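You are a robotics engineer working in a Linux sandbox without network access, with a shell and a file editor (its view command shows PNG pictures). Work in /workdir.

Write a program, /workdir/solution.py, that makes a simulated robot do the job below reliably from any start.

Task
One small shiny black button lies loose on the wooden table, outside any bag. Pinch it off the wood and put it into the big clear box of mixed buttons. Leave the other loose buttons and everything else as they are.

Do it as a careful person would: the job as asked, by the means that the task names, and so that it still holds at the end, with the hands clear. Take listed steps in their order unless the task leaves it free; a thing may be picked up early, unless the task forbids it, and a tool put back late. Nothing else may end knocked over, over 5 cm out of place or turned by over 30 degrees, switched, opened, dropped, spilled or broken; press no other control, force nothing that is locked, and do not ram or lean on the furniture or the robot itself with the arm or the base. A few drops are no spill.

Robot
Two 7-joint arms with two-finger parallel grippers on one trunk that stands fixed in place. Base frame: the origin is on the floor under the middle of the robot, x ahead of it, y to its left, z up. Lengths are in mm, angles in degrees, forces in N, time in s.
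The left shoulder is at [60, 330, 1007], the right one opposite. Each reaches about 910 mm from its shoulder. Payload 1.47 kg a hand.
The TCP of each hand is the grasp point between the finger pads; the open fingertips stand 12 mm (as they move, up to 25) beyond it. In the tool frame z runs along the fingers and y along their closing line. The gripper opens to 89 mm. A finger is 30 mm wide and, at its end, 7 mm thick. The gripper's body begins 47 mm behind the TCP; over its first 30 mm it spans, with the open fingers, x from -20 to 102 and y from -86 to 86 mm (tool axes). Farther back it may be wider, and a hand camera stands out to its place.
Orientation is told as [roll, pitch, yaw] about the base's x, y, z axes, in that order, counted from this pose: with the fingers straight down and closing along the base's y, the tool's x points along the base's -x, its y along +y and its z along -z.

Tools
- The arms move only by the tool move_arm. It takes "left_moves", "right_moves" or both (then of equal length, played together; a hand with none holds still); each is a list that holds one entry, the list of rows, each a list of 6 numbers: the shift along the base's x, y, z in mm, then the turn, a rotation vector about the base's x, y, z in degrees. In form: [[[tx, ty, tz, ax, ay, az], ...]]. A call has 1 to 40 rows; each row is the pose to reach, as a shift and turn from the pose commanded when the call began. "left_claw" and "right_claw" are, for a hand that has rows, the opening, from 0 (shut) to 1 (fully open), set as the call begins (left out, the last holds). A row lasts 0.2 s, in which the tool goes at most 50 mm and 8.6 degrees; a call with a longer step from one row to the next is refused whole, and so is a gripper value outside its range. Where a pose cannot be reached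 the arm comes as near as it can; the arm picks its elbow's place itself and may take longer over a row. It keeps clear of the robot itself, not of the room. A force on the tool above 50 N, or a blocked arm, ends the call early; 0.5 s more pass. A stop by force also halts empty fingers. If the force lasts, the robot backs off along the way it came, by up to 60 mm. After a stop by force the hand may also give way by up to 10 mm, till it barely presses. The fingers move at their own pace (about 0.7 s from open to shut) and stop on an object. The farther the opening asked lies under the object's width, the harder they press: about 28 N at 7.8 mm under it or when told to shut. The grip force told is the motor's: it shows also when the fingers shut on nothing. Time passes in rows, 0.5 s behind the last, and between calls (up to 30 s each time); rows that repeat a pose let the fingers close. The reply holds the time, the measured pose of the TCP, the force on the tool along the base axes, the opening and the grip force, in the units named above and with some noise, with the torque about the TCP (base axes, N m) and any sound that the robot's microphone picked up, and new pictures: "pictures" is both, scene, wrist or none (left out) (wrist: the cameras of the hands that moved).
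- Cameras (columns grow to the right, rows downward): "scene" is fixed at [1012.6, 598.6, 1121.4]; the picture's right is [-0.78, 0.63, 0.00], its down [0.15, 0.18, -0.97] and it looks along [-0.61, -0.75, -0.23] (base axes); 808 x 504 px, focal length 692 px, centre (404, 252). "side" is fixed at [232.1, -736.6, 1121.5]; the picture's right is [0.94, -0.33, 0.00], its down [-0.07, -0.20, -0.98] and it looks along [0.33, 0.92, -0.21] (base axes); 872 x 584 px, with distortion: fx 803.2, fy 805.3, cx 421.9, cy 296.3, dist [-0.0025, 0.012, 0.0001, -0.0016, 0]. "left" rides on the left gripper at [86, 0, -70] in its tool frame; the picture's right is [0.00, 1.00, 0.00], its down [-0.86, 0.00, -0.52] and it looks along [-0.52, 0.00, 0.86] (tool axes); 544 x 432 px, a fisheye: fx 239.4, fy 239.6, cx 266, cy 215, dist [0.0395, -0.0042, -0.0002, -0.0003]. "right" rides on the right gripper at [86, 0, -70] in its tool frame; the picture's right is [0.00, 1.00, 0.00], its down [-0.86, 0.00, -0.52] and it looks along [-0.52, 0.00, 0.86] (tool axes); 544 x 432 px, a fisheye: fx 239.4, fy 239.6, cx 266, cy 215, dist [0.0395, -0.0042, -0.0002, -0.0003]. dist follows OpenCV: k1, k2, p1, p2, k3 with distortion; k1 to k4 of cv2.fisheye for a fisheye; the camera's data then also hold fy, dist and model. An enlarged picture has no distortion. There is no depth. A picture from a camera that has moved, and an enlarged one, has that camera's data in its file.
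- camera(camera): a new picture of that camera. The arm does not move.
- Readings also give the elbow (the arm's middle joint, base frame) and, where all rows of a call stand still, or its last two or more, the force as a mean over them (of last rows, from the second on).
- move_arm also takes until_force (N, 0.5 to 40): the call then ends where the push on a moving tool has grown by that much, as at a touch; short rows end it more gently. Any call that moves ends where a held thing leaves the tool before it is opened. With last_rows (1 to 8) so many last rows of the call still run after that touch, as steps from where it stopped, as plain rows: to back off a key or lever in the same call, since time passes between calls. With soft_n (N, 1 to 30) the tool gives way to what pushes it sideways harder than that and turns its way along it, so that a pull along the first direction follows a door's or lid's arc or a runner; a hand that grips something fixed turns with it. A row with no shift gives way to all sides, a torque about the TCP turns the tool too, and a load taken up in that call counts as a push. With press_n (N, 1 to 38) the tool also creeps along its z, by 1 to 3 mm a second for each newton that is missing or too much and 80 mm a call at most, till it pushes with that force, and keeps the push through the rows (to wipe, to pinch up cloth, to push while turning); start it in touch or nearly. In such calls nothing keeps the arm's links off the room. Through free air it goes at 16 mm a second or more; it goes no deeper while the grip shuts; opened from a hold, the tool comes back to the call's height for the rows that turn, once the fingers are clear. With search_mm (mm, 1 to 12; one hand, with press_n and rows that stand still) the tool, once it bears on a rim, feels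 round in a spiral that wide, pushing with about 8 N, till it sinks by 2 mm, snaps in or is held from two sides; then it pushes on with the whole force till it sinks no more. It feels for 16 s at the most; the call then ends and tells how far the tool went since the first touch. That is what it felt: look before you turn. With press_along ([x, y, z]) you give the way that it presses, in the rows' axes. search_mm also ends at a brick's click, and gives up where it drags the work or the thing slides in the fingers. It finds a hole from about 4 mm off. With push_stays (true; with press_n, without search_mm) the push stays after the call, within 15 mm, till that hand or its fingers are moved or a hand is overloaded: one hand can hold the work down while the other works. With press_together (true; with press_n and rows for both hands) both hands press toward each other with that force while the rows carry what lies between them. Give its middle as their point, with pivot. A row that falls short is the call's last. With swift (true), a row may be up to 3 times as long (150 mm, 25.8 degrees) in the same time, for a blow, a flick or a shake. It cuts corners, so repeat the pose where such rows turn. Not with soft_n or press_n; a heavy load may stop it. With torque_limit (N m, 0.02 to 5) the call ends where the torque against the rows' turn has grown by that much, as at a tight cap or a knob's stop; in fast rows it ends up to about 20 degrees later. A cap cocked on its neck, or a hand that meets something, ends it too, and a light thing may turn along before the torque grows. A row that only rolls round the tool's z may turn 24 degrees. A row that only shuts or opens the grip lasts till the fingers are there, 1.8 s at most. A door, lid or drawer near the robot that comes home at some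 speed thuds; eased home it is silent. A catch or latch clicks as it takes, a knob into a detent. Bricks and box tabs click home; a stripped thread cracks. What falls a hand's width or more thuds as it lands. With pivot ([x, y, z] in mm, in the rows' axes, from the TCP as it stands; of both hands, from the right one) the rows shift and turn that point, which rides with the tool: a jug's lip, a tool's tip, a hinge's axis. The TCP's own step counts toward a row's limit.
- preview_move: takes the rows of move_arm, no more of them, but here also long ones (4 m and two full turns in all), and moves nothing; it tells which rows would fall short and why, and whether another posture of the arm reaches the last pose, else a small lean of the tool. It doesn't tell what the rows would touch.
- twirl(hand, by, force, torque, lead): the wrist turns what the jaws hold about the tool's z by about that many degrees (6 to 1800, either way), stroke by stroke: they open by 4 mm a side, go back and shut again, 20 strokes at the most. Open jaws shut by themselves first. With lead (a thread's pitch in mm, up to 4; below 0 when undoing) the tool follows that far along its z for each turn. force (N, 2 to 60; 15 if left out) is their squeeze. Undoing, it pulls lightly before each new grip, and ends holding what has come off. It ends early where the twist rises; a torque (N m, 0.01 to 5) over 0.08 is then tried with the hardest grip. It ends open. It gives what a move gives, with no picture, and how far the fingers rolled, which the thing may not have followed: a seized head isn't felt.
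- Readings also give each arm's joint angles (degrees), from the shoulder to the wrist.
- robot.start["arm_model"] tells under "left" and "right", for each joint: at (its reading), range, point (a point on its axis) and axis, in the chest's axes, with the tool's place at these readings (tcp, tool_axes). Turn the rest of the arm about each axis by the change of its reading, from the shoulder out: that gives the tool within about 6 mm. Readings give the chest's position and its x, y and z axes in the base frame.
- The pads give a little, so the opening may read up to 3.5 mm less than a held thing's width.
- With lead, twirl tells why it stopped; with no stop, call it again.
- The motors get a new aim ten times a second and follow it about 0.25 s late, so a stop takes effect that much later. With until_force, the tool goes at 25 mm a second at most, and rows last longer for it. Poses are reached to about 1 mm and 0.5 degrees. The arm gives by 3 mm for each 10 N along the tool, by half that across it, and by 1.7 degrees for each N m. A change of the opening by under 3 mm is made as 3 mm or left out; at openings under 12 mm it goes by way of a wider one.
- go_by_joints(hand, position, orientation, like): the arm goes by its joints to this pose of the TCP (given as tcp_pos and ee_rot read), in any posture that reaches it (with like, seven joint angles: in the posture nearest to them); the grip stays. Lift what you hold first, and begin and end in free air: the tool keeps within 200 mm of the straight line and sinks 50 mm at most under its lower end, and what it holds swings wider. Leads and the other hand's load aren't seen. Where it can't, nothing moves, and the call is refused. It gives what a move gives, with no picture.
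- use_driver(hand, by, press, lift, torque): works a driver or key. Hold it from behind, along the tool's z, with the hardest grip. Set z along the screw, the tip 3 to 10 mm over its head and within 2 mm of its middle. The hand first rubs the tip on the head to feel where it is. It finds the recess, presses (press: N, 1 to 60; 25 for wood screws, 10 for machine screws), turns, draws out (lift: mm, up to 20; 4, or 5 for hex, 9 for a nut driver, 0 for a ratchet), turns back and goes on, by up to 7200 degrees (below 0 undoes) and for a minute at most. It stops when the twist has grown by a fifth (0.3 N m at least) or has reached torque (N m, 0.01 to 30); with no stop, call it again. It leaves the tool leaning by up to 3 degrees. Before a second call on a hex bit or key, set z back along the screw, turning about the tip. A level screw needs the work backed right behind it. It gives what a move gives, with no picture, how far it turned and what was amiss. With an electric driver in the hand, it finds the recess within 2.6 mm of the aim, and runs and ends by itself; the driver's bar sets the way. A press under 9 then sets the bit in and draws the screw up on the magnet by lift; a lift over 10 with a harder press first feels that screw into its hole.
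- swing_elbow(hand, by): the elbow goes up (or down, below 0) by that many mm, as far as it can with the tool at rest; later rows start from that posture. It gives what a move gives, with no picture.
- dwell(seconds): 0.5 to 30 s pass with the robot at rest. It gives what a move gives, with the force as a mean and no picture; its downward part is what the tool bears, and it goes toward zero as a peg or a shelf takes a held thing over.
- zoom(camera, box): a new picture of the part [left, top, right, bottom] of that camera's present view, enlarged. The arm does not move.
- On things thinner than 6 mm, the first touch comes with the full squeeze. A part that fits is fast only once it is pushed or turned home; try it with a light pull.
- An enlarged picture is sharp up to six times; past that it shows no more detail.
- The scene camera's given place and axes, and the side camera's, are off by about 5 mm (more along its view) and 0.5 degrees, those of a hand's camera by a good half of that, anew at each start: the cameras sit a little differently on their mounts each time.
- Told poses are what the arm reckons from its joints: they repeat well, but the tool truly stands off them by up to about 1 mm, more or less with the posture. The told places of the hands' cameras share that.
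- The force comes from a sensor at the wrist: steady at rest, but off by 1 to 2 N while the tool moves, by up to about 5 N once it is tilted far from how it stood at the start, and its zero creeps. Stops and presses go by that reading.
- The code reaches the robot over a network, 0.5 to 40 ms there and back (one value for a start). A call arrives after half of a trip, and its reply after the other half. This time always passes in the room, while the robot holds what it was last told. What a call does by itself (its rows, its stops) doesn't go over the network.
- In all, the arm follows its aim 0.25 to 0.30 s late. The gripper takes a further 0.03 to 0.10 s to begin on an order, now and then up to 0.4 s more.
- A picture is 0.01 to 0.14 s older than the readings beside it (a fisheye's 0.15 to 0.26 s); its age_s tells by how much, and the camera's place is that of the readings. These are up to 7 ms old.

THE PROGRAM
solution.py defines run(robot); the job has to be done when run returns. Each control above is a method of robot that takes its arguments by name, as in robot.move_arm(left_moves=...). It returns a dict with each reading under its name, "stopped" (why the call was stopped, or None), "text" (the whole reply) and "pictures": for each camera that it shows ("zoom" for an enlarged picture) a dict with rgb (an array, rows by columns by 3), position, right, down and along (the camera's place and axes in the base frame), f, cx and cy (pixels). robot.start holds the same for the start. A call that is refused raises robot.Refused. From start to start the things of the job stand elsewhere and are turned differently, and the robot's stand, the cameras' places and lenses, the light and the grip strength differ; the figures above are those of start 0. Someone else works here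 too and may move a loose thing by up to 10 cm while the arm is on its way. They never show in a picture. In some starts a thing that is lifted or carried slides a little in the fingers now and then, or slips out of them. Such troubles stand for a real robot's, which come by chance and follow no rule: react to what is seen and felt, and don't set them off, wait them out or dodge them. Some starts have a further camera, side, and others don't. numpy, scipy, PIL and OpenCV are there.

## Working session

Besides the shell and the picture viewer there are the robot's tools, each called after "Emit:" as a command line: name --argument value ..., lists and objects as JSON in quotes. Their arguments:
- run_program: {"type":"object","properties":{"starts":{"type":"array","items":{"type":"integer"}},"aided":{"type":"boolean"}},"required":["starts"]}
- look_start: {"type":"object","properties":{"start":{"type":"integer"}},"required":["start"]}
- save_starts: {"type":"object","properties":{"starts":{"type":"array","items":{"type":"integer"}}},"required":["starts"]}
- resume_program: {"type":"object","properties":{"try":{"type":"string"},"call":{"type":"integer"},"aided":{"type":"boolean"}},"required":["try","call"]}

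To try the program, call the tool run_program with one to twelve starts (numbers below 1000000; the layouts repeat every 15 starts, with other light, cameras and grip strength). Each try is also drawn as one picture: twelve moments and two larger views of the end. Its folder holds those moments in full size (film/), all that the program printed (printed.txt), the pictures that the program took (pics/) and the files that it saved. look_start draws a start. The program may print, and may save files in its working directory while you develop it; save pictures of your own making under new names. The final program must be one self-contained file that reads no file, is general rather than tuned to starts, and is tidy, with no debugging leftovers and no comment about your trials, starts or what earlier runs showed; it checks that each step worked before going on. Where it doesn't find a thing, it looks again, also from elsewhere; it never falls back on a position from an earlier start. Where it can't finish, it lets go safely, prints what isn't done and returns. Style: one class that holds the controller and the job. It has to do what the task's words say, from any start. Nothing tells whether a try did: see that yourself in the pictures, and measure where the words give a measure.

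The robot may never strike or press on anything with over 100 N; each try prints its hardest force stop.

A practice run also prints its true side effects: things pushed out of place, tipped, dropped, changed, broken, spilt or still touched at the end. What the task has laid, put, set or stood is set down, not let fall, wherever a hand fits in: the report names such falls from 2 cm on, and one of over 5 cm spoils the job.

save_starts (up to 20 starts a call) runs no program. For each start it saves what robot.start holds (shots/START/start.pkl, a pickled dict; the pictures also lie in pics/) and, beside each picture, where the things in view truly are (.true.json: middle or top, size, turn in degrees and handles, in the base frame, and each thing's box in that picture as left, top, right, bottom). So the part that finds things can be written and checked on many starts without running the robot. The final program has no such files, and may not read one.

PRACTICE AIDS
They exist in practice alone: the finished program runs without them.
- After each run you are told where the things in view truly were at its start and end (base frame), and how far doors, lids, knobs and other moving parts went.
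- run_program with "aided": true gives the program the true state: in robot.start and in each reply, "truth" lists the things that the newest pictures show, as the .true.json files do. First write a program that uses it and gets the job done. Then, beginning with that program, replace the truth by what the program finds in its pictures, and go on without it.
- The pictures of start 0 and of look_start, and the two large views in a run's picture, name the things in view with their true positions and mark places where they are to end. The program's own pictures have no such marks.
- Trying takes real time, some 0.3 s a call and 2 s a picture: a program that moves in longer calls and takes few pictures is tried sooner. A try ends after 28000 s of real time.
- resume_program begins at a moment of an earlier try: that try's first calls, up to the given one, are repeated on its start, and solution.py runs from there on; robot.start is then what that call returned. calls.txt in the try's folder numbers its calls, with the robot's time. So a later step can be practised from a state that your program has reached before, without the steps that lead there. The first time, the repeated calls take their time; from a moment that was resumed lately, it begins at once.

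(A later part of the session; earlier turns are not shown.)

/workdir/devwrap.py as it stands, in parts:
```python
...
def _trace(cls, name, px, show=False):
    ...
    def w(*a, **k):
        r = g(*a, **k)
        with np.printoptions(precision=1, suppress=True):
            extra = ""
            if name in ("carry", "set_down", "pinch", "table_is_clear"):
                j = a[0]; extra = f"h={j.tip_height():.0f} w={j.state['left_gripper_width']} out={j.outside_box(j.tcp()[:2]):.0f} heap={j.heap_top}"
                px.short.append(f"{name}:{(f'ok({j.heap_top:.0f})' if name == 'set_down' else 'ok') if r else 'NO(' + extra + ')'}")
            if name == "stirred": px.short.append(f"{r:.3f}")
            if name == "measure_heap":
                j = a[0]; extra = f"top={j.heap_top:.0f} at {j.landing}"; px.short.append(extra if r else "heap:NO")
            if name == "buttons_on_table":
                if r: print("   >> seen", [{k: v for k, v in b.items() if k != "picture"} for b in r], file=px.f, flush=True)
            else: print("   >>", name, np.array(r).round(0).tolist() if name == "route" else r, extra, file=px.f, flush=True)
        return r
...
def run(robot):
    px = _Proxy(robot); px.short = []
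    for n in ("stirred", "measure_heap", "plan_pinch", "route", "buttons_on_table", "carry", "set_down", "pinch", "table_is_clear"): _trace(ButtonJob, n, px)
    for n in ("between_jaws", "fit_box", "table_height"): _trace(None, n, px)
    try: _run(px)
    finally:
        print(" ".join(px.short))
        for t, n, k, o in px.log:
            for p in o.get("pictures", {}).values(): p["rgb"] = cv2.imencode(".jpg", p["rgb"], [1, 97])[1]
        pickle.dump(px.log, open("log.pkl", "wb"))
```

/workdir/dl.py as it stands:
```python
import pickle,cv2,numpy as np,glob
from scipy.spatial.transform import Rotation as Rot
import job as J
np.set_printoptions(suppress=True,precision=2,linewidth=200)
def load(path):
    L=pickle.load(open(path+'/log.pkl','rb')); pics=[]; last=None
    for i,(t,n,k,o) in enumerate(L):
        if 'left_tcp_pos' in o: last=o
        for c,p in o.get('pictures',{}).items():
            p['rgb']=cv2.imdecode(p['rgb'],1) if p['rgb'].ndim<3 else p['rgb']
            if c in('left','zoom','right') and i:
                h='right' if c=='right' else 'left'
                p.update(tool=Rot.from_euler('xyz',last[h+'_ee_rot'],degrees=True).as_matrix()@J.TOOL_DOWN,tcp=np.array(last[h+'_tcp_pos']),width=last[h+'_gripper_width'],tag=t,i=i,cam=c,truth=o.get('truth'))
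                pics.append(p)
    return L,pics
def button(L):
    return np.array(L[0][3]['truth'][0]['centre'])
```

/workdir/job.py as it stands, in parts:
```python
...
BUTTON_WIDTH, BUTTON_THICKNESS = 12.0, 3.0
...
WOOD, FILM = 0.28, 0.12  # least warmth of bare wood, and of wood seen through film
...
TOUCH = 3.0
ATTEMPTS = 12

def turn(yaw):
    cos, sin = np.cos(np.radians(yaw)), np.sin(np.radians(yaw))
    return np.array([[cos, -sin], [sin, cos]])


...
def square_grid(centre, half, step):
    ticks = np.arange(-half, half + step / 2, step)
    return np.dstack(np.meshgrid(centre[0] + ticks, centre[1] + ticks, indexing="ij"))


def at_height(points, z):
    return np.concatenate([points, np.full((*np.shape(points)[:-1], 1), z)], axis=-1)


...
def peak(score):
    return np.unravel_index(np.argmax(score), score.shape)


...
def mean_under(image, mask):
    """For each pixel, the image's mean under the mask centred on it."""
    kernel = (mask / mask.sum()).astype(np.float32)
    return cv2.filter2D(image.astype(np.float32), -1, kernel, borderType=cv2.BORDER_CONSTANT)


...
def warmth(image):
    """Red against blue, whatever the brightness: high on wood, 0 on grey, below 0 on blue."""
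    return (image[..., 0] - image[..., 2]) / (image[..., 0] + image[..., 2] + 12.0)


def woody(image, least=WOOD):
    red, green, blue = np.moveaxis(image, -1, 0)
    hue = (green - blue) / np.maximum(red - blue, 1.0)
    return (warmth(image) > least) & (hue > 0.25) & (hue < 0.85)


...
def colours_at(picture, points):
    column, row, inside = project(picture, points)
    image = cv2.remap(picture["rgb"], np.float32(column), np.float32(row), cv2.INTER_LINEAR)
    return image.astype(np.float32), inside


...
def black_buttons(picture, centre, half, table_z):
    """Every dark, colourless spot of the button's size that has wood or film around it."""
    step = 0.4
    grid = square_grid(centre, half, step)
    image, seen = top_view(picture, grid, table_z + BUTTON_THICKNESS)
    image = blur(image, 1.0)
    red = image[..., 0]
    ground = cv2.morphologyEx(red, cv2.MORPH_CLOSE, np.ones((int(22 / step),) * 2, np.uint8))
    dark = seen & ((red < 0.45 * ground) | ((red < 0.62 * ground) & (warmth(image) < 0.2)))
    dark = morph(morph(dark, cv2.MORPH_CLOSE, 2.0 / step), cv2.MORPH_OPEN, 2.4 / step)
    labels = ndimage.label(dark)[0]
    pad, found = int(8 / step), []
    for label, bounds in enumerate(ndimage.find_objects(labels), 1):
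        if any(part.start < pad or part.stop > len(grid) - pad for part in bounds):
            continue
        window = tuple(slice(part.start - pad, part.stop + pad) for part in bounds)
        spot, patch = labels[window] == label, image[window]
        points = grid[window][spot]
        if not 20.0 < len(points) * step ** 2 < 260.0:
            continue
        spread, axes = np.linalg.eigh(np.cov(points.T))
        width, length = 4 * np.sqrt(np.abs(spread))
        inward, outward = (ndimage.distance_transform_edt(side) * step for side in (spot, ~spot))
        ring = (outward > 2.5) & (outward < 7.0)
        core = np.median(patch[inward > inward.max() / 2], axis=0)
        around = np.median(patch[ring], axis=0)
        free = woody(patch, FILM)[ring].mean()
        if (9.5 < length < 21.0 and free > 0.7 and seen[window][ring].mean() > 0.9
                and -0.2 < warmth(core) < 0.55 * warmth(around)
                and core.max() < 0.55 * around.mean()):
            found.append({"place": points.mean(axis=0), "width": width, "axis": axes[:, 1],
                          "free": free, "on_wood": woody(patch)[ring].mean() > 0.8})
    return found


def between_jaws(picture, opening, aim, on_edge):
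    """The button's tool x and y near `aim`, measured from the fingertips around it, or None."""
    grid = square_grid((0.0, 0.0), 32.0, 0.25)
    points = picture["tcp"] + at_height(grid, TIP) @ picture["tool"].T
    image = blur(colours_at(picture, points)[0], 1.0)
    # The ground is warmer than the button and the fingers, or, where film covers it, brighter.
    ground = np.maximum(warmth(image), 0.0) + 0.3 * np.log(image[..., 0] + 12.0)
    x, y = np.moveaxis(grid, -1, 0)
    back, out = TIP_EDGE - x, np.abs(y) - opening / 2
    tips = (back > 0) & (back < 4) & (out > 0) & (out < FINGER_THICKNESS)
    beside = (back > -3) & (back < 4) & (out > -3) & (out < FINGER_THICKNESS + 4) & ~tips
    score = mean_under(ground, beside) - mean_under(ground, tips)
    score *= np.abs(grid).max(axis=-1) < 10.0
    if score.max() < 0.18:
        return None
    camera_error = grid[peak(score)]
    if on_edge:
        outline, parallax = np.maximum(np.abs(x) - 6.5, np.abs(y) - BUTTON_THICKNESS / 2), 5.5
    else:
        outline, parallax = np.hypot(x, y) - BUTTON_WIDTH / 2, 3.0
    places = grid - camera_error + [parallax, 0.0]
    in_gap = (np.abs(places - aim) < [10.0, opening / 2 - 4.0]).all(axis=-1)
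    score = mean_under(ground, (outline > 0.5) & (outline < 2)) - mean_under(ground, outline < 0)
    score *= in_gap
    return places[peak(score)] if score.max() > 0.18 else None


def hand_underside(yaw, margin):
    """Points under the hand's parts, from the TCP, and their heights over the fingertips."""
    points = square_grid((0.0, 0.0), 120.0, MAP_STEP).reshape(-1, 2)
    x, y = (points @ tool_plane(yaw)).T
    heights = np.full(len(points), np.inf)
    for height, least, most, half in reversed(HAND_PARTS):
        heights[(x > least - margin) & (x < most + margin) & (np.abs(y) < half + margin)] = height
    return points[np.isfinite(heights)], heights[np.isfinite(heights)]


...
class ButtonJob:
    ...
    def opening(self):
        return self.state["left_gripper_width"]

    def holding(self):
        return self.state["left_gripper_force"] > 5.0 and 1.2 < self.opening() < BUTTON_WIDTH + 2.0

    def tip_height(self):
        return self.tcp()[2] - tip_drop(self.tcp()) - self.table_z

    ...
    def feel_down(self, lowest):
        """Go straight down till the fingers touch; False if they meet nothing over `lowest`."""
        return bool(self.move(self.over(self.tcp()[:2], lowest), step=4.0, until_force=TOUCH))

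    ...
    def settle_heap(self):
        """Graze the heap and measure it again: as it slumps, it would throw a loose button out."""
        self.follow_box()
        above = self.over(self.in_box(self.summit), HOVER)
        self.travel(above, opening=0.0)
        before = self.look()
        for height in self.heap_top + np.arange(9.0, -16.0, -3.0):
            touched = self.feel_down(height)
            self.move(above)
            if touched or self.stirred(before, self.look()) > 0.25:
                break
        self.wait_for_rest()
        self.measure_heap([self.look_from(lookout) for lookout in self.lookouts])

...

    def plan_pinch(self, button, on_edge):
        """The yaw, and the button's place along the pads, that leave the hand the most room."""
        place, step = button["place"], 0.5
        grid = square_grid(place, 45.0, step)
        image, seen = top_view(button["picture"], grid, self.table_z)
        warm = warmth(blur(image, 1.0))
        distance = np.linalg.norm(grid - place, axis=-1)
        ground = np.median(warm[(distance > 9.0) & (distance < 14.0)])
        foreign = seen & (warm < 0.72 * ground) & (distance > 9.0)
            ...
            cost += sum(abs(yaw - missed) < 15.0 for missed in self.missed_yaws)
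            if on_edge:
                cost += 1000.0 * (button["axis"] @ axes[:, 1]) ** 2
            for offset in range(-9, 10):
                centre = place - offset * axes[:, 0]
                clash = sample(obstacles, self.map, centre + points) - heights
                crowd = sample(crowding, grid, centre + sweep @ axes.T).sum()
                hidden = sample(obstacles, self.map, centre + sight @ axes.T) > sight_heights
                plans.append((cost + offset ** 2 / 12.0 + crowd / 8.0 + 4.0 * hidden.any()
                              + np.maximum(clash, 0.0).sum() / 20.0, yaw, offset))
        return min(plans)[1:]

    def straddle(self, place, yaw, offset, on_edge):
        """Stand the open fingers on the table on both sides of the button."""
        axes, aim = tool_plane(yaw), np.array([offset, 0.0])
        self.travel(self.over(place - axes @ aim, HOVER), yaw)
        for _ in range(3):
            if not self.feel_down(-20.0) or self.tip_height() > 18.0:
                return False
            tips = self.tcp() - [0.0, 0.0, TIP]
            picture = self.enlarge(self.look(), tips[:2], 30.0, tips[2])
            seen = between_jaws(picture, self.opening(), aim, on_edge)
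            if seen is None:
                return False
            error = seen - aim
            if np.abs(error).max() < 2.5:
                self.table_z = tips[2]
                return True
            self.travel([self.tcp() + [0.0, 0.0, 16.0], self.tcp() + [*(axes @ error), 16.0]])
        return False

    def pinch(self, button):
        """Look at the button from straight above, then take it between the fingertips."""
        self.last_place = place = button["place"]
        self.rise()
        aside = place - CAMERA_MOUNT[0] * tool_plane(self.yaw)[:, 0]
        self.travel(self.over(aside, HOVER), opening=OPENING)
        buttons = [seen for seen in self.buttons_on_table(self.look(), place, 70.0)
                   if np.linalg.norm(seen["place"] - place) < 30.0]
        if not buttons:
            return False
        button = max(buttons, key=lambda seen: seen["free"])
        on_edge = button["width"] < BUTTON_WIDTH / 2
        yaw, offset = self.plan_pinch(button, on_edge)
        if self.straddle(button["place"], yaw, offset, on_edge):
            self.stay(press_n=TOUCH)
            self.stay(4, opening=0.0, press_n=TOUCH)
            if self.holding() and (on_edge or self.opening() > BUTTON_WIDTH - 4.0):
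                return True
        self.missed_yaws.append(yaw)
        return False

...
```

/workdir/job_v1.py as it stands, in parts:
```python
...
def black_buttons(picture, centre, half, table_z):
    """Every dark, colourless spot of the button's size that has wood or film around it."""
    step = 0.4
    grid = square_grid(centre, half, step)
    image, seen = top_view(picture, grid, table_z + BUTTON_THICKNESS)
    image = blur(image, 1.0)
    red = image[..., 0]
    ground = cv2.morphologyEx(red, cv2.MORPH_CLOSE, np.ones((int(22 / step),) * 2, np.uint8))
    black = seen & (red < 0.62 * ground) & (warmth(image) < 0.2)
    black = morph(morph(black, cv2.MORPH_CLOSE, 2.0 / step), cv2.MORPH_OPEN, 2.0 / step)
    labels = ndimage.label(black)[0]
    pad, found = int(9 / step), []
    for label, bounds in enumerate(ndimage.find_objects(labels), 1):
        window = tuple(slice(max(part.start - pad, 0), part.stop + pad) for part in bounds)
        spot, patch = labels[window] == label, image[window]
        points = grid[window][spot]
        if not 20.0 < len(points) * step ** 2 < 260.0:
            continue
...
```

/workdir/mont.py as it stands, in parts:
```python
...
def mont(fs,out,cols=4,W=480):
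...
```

View /workdir/v/m.png

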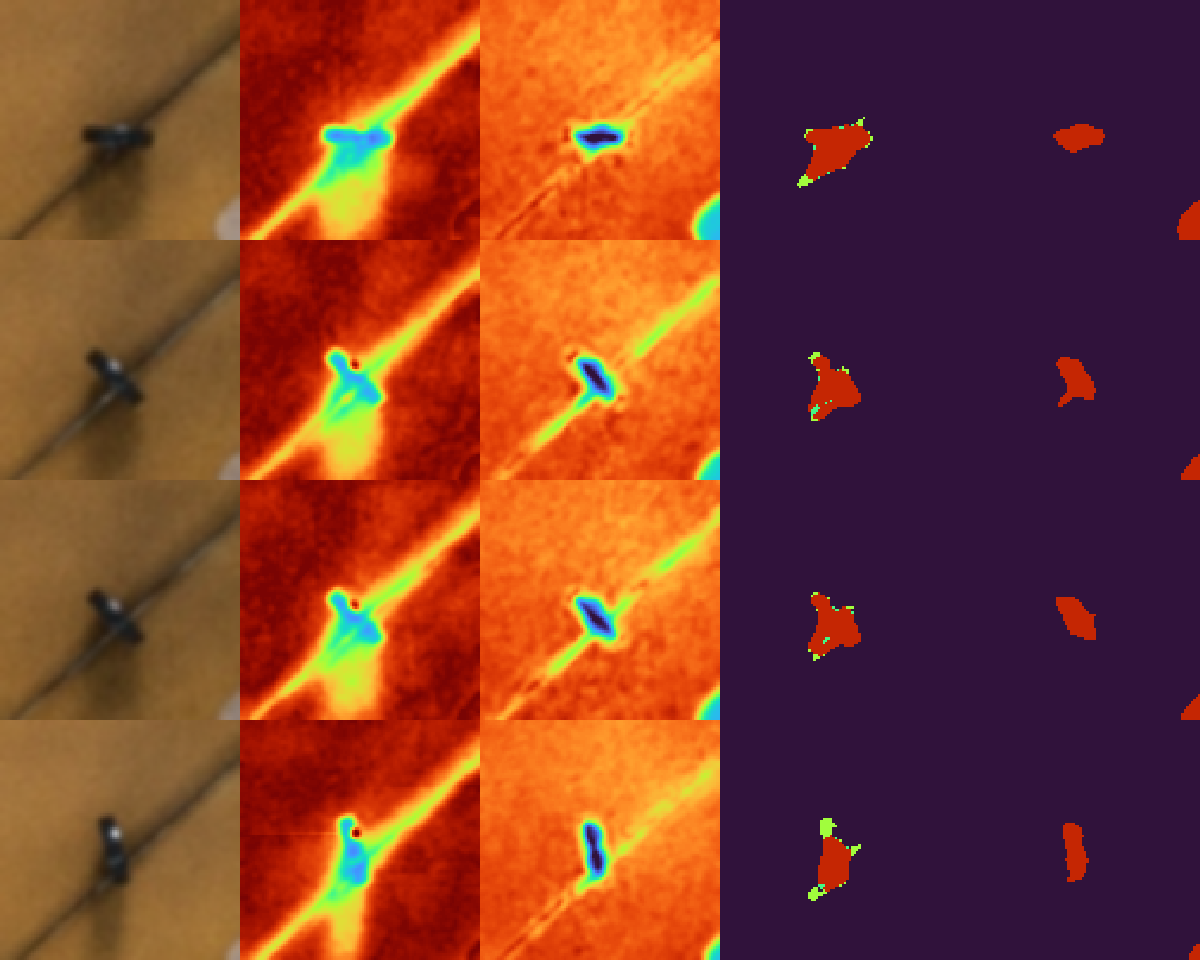

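```bash
cd /workdir; cp job.py job_v4.py; python3 - <<'EOF'
s=open('job.py').read()
def rep(a,b):
    global s
    assert s.count(a)==1,(s.count(a),a)
    s=s.replace(a,b)
a=s.index("        spot, patch = labels[window] == label, image[window]"); b=s.index("    return found\n")
s=s[:a]+'''        spot, patch = labels[window] == label, image[window]
        outward = ndimage.distance_transform_edt(~spot) * step
        ring = (outward > 2.5) & (outward < 7.0)
        around = np.median(patch[ring], axis=0)
        body = spot & (warmth(patch) < 0.55 * warmth(around))  # the spot without its shadow
        if not max(16.0 / step ** 2, 0.3 * spot.sum()) < body.sum() < 240.0 / step ** 2:
            continue
        points, colour = grid[window][body], np.median(patch[body], axis=0)
        spread, axes = np.linalg.eigh(np.cov(points.T))
        width, length = 4 * np.sqrt(np.abs(spread))
        free = woody(patch, FILM)[ring].mean()
        if (8.5 < length < 21.0 and free > 0.7 and seen[window][ring].mean() > 0.9
                and warmth(colour) > -0.2 and colour.max() < 0.55 * around.mean()):
            found.append({"place": points.mean(axis=0), "width": width, "axis": axes[:, 1],
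                          "free": free, "on_wood": woody(patch)[ring].mean() > 0.8})
'''+s[b:]
rep("cv2.MORPH_OPEN, 2.4 / step)","cv2.MORPH_OPEN, 2.0 / step)")
open('job.py','w').write(s)
EOF
cat > t37.py <<'EOF'
from dl import *
import job_v4 as OLD, sys, pickle
from multiprocessing import Pool
def centre_half(p):
    # where the middle ray of the enlarged picture meets the table
    pos=np.array(p['position']); H,W=p['rgb'].shape[:2]
    pts=[]
    for u,v in ((W/2,H/2),(0,H/2),(W,H/2),(W/2,0),(W/2,H)):
        d=np.array(p['along'])+np.array(p['right'])*(u-p['cx'])/p['f']+np.array(p['down'])*(v-p['cy'])/p['f']
        t=(743-pos[2])/min(d[2],-.05); pts.append((pos+t*d)[:2])
    pts=np.array(pts); return pts[0], float(np.clip(np.linalg.norm(pts[1:]-pts[0],axis=1).min(),70,130))
def one(r):
    try: L,P=load(r)
    except Exception: return []
    out=[]
    box=np.array([t for t in L[0][3]['truth'] if t['name']=='button box'][0]['centre'][:2]) if any(t['name']=='button box' for t in L[0][3]['truth']) else None
    if box is None: return []
    for p in P:
        if p['cam']!='zoom' or 'buttons_on_table' not in p['tag']: continue
        b=[t for t in (p['truth'] or []) if t['name']=='small button' and t['size'][0]==12]
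        b=b[0] if b else None
        c,h=centre_half(p); res=[]
        for M in (OLD,J):
            f=M.black_buttons(p,c,h,740.)
            f=[x for x in f if (np.abs((x['place']-box)@J.turn(-44))-J.BOX_SIZE/2).max()>-10]
            t=[x for x in f if b and np.linalg.norm(x['place']-b['centre'][:2])<22]
            res.append((t,[x for x in f if not any(x is y for y in t)]))
        out.append((r[5:],p['i'],'pinch' in p['tag'],b,res))
    return out
if __name__=='__main__':
    cv2.setNumThreads(1)
    R=sum(Pool(4).map(one,sorted(glob.glob('runs/0*'))),[])
    pickle.dump(R,open('cmp.pkl','wb'))
    for k,n in enumerate(('old','new')):
        print(n,'true',sum(bool(r[4][k][0]) for r in R),'false',sum(len(r[4][k][1]) for r in R),'false on wood',sum(x['on_wood'] for r in R for x in r[4][k][1]))
    for r in R:
        o,n=r[4]
        if bool(o[0])!=bool(n[0]) or (r[3] and r[3]['tilt']>30 and r[2]): print(r[:3],r[3]['centre'],r[3]['tilt'],[[(round(x['width'],1),round(np.degrees(np.arctan2(*x['axis'][::-1]))%180)) for x in m[0]] for m in (o,n)])
    for r in R:
        for k in (0,1):
            for x in r[4][k][1]:
                if x['on_wood']: print('FALSE',k,r[:2],x['place'].round(),x['width'].round(1))
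EOF
nproc; time timeout 570 python3 t37.py
```

```text
2
old true 220 false 0 false on wood 0
new true 219 false 0 false on wood 0
('015_start4', 477, False) [697.0, 133.0, 742.0] 0 [[(np.float64(11.6), 144)], []]
('015_start4', 776, False) [697.0, 133.0, 742.0] 0 [[(np.float64(11.7), 130)], []]
('015_start4', 832, False) [698.0, 133.0, 742.0] 0 [[], [(np.float64(11.2), 164)]]
('015_start4', 975, False) [697.0, 132.0, 742.0] 0 [[(np.float64(11.9), 138)], []]
('015_start4', 1072, False) [698.0, 132.0, 742.0] 0 [[(np.float64(11.7), 137)], []]
('027_start35', 86, False) [565.0, 158.0, 741.0] 0 [[], [(np.float64(11.8), 29)]]
('027_start35', 89, False) [565.0, 158.0, 741.0] 0 [[], [(np.float64(11.7), 33)]]
('027_start35', 220, True) [573.0, 130.0, 746.0] 90 [[(np.float64(7.9), 126)], [(np.float64(4.4), 95)]]
('027_start35', 264, True) [573.0, 130.0, 746.0] 90 [[(np.float64(7.2), 136)], [(np.float64(4.7), 39)]]
('027_start35', 307, True) [573.0, 130.0, 746.0] 90 [[(np.float64(8.4), 9)], [(np.float64(6.3), 28)]]
('027_start35', 339, True) [573.0, 130.0, 746.0] 90 [[(np.float64(8.8), 175)], [(np.float64(4.5), 42)]]
('027_start35', 354, True) [573.0, 130.0, 746.0] 90 [[(np.float64(8.6), 179)], [(np.float64(5.0), 43)]]
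('027_start35', 386, True) [573.0, 130.0, 746.0] 90 [[(np.float64(8.9), 167)], [(np.float64(3.8), 42)]]
('027_start35', 408, True) [573.0, 128.0, 746.0] 90 [[(np.float64(5.6), 171)], [(np.float64(4.0), 9)]]
real	1m47.931s
user	2m29.890s
sys	0m21.923s
```

```bash
cd /workdir; cat > t38.py <<'EOF'
from dl import *; from mont import mont
import inspect
from t37 import centre_half
L,P=load('runs/015_start4')
src=inspect.getsource(J.black_buttons).replace("        if not max(16.0","        near=np.linalg.norm(grid[window][spot].mean(0)-[697,133])<15\n        if near: print('  spot',spot.sum()*.16,'body',body.sum()*.16,'around',around,warmth(around))\n        if not max(16.0").replace("        if (8.5 <","        if near: print('  ',length,width,free,colour,warmth(colour),colour.max()/around.mean())\n        if (8.5 <")
ns=dict(J.__dict__); exec(src,ns); ims=[]
for p in P:
    if p['i'] in (477,776,832,975,1072):
        c,h=centre_half(p); print(p['i'],len(ns['black_buttons'](p,c,h,740.)))
        ims.append(np.clip(J.colours_at(p,J.at_height(J.square_grid((697,133),25,.2),743.))[0]*1.3,0,255).astype(np.uint8)[...,::-1].copy())
mont(ims,'v/m.png',5,250)
EOF
python3 t38.py
```

```text
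  spot 114.4 body 48.96 around [156.37 124.12  97.75] 0.22028969
   8.130356511488475 7.722037722496402 1.0 [40.53 38.26 38.05] 0.027326759 0.32147285
477 0
  spot 116.8 body 52.800000000000004 around [160.58 127.14 100.18] 0.2214224
   8.453257450973382 8.042226075122466 1.0 [41.69 41.03 39.41] 0.02443637 0.32241797
776 0
  spot 114.88 body 103.04 around [160.67 132.61 108.6 ] 0.18512553
   11.710930720222619 11.23531371374027 1.0 [67.58 69.93 72.04] -0.029445274 0.537793
832 1
  spot 122.08 body 53.76 around [169.28 135.92 107.73] 0.21297969
   8.370200342870822 8.212778320469635 1.0 [43.17 41.98 41.7 ] 0.015119147 0.3136261
975 0
  spot 118.72 body 49.92 around [169.31 134.79 106.2 ] 0.2195241
   8.35546525920332 7.681635958393115 1.0 [41.88 39.93 40.11] 0.018800316 0.3062112
1072 0
```

View /workdir/v/m.png

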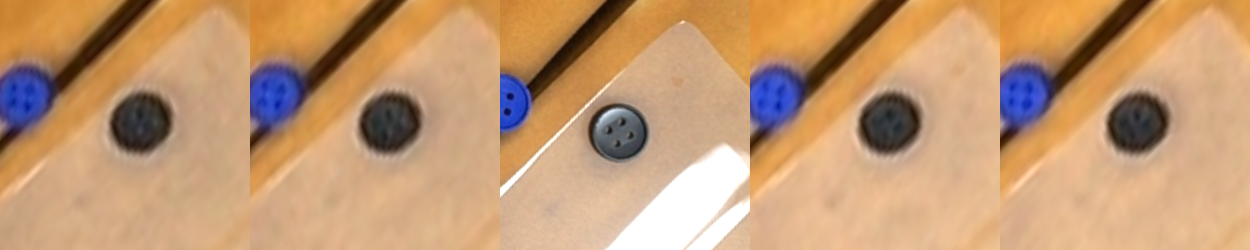

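```bash
cd /workdir; python3 - <<'EOF'
s=open('job.py').read()
def rep(a,b):
    global s
    assert s.count(a)==1,(s.count(a),a)
    s=s.replace(a,b)
rep("if (8.5 < length < 21.0","if (7.0 < length < 21.0")
rep('''            found.append({"place": points.mean(axis=0), "width": width, "axis": axes[:, 1],
                          "free": free, "on_wood": woody(patch)[ring].mean() > 0.8})
''','''            found.append({"place": points.mean(axis=0), "axis": axes[:, 1], "free": free,
                          "on_edge": width < 0.7 * length,
                          "on_wood": woody(patch)[ring].mean() > 0.8})
''')
a=s.index("    if on_edge:\n        outline, parallax"); b=s.index("def hand_underside")
s=s[:a]+'''    flat = np.hypot(x, y) - BUTTON_WIDTH / 2
    on_edge = np.maximum(np.abs(x) - 6.5, np.abs(y) - BUTTON_THICKNESS / 2)
    for outline, parallax in ((flat, 3.0), (on_edge, 5.5)):
        places = grid - camera_error + [parallax, 0.0]
        in_gap = (np.abs(places - aim) < [10.0, opening / 2 - 4.0]).all(axis=-1)
        beside = (outline > 0.5) & (outline < 2.0)
        score = (mean_under(ground, beside) - mean_under(ground, outline < 0.0)) * in_gap
        if score.max() > 0.18:
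            return places[peak(score)]
    return None


'''+s[b:]
rep("def between_jaws(picture, opening, aim, on_edge):","def between_jaws(picture, opening, aim):")
rep("def plan_pinch(self, button, on_edge):","def plan_pinch(self, button):")
rep('''            if on_edge:
                cost += 1000.0''','''            if button["on_edge"]:
                cost += 200.0''')
rep("def straddle(self, place, yaw, offset, on_edge):","def straddle(self, place, yaw, offset):")
rep("self.opening(), aim, on_edge)","self.opening(), aim)")
rep('''        on_edge = button["width"] < BUTTON_WIDTH / 2
        yaw, offset = self.plan_pinch(button, on_edge)
        if self.straddle(button["place"], yaw, offset, on_edge):
''','''        yaw, offset = self.plan_pinch(button)
        if self.straddle(button["place"], yaw, offset):
''')
rep('''            if self.holding() and (on_edge or self.opening() > BUTTON_WIDTH - 4.0):
''','''            by_faces = abs(self.opening() - BUTTON_THICKNESS) < 1.0
            if self.holding() and (by_faces or self.opening() > BUTTON_WIDTH - 4.0):
''')
rep("4.0 * hidden.any()","10.0 * hidden.any()")
rep("ATTEMPTS = 12","ATTEMPTS = 20")
rep('''        for _ in range(3):
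            if not self.feel_down(-20.0) or self.tip_height() > 18.0:
''','''        doubt = 18.0 if self.table_z == self.seen_z else 4.0
        for _ in range(3):
            if not self.feel_down(-20.0) or self.tip_height() > doubt:
''')
rep("np.arange(9.0, -16.0, -3.0)","np.arange(6.0, -25.0, -3.0)")
open('job.py','w').write(s)
t=open('t37.py').read().replace("round(x['width'],1)","x.get('on_edge')").replace(",x['width'].round(1))",")")
open('t37.py','w').write(t)
EOF
timeout 500 python3 t37.py
cat > t39.py <<'EOF'
from dl import *
import pickle, job_v4 as OLD
tops,jaws=pickle.load(open('cases.pkl','rb'))
E=[]
for q in jaws:
    tr=((np.array(q['b']['centre'])-q['tcp'])@q['tool'])[:2]; aim=np.array([np.clip(tr[0],-9,9),0])
    r=J.between_jaws(q,q['width'],aim)
    if q['b']['tilt']>30 or r is None or np.abs(r-tr).max()>2: print(q['run'],q['i'],q['b']['tilt'],tr,r)
    else: E.append(r-tr)
print(len(E),np.mean(E,0),np.std(E,0))
EOF
python3 t39.py
```

```text
old true 220 false 0 false on wood 0
new true 223 false 0 false on wood 0
('015_start4', 832, False) [698.0, 133.0, 742.0] 0 [[], [(np.False_, 164)]]
('027_start35', 86, False) [565.0, 158.0, 741.0] 0 [[], [(np.False_, 29)]]
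('027_start35', 89, False) [565.0, 158.0, 741.0] 0 [[], [(np.False_, 33)]]
('027_start35', 220, True) [573.0, 130.0, 746.0] 90 [[(None, 126)], [(np.True_, 95)]]
('027_start35', 264, True) [573.0, 130.0, 746.0] 90 [[(None, 136)], [(np.True_, 39)]]
('027_start35', 307, True) [573.0, 130.0, 746.0] 90 [[(None, 9)], [(np.False_, 28)]]
('027_start35', 339, True) [573.0, 130.0, 746.0] 90 [[(None, 175)], [(np.True_, 42)]]
('027_start35', 354, True) [573.0, 130.0, 746.0] 90 [[(None, 179)], [(np.True_, 43)]]
('027_start35', 386, True) [573.0, 130.0, 746.0] 90 [[(None, 167)], [(np.True_, 42)]]
('027_start35', 408, True) [573.0, 128.0, 746.0] 90 [[(None, 171)], [(np.True_, 9)]]
014_start31 28 0 [22.7 -7.9] None
014_start4 27 0 [ 5.83 -5.26] [13.   -4.75]
014_start4 32 0 [ 1.74 -0.28] [ 4.   -0.75]
015_start36 33 0 [-0.75 -0.76] [ 2.   -2.75]
015_start36 38 0 [-2.69  2.06] [-0.25  0.75]
015_start4 126 0 [-0.06  2.88] [2.25 2.25]
015_start4 131 8 [-9.76  8.13] None
015_start4 230 0 [-0.15  1.76] None
015_start4 427 0 [0.38 1.89] [6.25 1.75]
015_start4 526 0 [0.47 1.76] [8.5 2.5]
015_start4 626 0 [-0.69  1.31] None
015_start4 823 0 [0.76 2.02] [7.5  1.75]
015_start4 922 0 [-0.67  1.66] [6.5 2. ]
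015_start4 1023 0 [0.31 1.93] None
027_start35 225 90 [2.71 3.81] [5.  3.5]
027_start35 230 90 [-2.83 -0.36] [-11.    -0.25]
027_start35 235 90 [7.18 0.42] [1.25 0.75]
027_start35 269 90 [3.49 4.7 ] [12.   2.5]
027_start35 312 90 [-9.13  2.35] None
027_start35 344 90 [2.62 3.43] [-2.    3.75]
027_start35 359 90 [-8.5   1.73] None
027_start35 391 90 [3.47 2.7 ] [1.   1.25]
027_start35 396 90 [0.03 2.21] [-3.75  0.75]
027_start35 413 90 [-1.15 -0.49] [-5.5 -3.5]
027_start35 418 90 [5.21 0.97] [ 2.75 -1.  ]
126 [0.13 0.3 ] [0.82 0.58]
```

```bash
cd /workdir; python3 - <<'EOF'
s=open('job.py').read()
a=s.index("    for outline, parallax in ((flat"); b=s.index("def hand_underside")
s=s[:a]+'''    best, found = 0.18, None
    for outline, parallax in ((flat, 3.0), (on_edge, 5.5)):
        places = grid - camera_error + [parallax, 0.0]
        in_gap = (np.abs(places - aim) < [10.0, opening / 2 - 4.0]).all(axis=-1)
        beside = (outline > 0.5) & (outline < 2.0)
        score = (mean_under(ground, beside) - mean_under(ground, outline < 0.0)) * in_gap
        if score.max() > best:
            best, found = score.max(), places[peak(score)]
    return found


'''+s[b:]
open('job.py','w').write(s)
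EOF
cat > t39.py <<'EOF'
from dl import *
import pickle, job_v4 as OLD
tops,jaws=pickle.load(open('cases.pkl','rb'))
E=[]
for q in jaws:
    tr=((np.array(q['b']['centre'])-q['tcp'])@q['tool'])[:2]; aim=np.array([np.clip(tr[0],-9,9),0])
    r=J.between_jaws(q,q['width'],aim)
    if q['b']['tilt']>30 or r is None or np.abs(r-tr).max()>2: print(q['run'],q['i'],q['b']['tilt'],q['tcp'][2],q['width'],tr,r,OLD.between_jaws(q,q['width'],aim,False),OLD.between_jaws(q,q['width'],aim,True))
    else: E.append(r-tr)
print(len(E),np.mean(E,0),np.std(E,0))
EOF
python3 t39.py
```

```text
014_start31 28 0 773.0 23.5 [22.7 -7.9] None None None
014_start4 27 0 772.7 24.3 [ 5.83 -5.26] [13.   -4.75] [13.   -4.75] [3.   6.25]
014_start4 32 0 766.5 24.3 [ 1.74 -0.28] [ 4.   -0.75] [ 4.   -0.75] [7.   1.75]
015_start36 33 0 765.9 23.5 [-0.75 -0.76] [ 2.   -2.75] [ 2.   -2.75] [ 4.5  -5.25]
015_start36 38 0 765.9 23.5 [-2.69  2.06] [-0.25  0.75] [-0.25  0.75] [ 2.25 -2.  ]
015_start4 126 0 766.3 24.0 [-0.06  2.88] [2.25 2.25] [2.25 2.25] [5.25 1.  ]
015_start4 131 8 767.7 24.0 [-9.76  8.13] None None None
015_start4 230 0 766.1 24.0 [-0.15  1.76] None None None
015_start4 427 0 766.2 24.0 [0.38 1.89] [6.25 1.75] [6.25 1.75] [9.25 2.  ]
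015_start4 526 0 766.4 24.0 [0.47 1.76] [8.5 2.5] [8.5 2.5] [10.25 -0.25]
015_start4 626 0 766.4 24.0 [-0.69  1.31] None None None
015_start4 823 0 766.1 24.0 [0.76 2.02] [7.5  1.75] [7.5  1.75] [ 9.25 -1.25]
015_start4 922 0 766.2 24.0 [-0.67  1.66] [6.5 2. ] [6.5 2. ] [9.25 2.25]
015_start4 1023 0 766.2 24.0 [0.31 1.93] None None None
027_start35 225 90 773.2 23.5 [2.71 3.81] [5.  3.5] [5.  3.5] [9.5  1.25]
027_start35 230 90 765.3 24.1 [-2.83 -0.36] [-11.    -0.25] [-11.    -0.25] [-7.5 -3.5]
027_start35 235 90 765.2 24.1 [7.18 0.42] [1.25 0.75] [1.25 0.75] [4.5  2.75]
027_start35 269 90 776.6 24.1 [3.49 4.7 ] [11.5   4.75] [12.   2.5] [11.5   4.75]
027_start35 312 90 765.3 24.1 [-9.13  2.35] None None None
027_start35 344 90 765.3 24.1 [2.62 3.43] [-2.    3.75] None [-2.    3.75]
027_start35 359 90 765.4 24.1 [-8.5   1.73] None None None
027_start35 391 90 765.8 24.1 [3.47 2.7 ] [1.   1.25] [1.   1.25] [3.5 1. ]
027_start35 396 90 765.4 24.1 [0.03 2.21] [-3.75  0.75] [-3.75  0.75] [-4.25  0.25]
027_start35 413 90 765.3 24.1 [-1.15 -0.49] [-2.5  -1.75] [-5.5 -3.5] [-2.5  -1.75]
027_start35 418 90 765.6 24.1 [5.21 0.97] [ 2.75 -1.  ] None [ 2.75 -1.  ]
126 [0.13 0.3 ] [0.82 0.58]
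```

```bash
cd /workdir; sed -i 's/(on_edge, 5.5)/(on_edge, 8.5)/' job.py; python3 - <<'EOF'
d=open('/workdir/devwrap.py').read()
d=d.replace('if name == "stirred": px.short.append(f"{r:.3f}")','if name == "stirred": px.short.append("." if r < .25 else "!")').replace('extra = f"top={j.heap_top:.0f} at {j.landing}"','extra = f"top={j.heap_top:.0f}"').replace('print(" ".join(px.short))','print(" ".join(px.short).replace(". ", "."))')
open('/workdir/devwrap.py','w').write(d)
EOF
cat job.py devwrap.py > solution.py; python3 -c "import solution"
```

```text
(no output)
```

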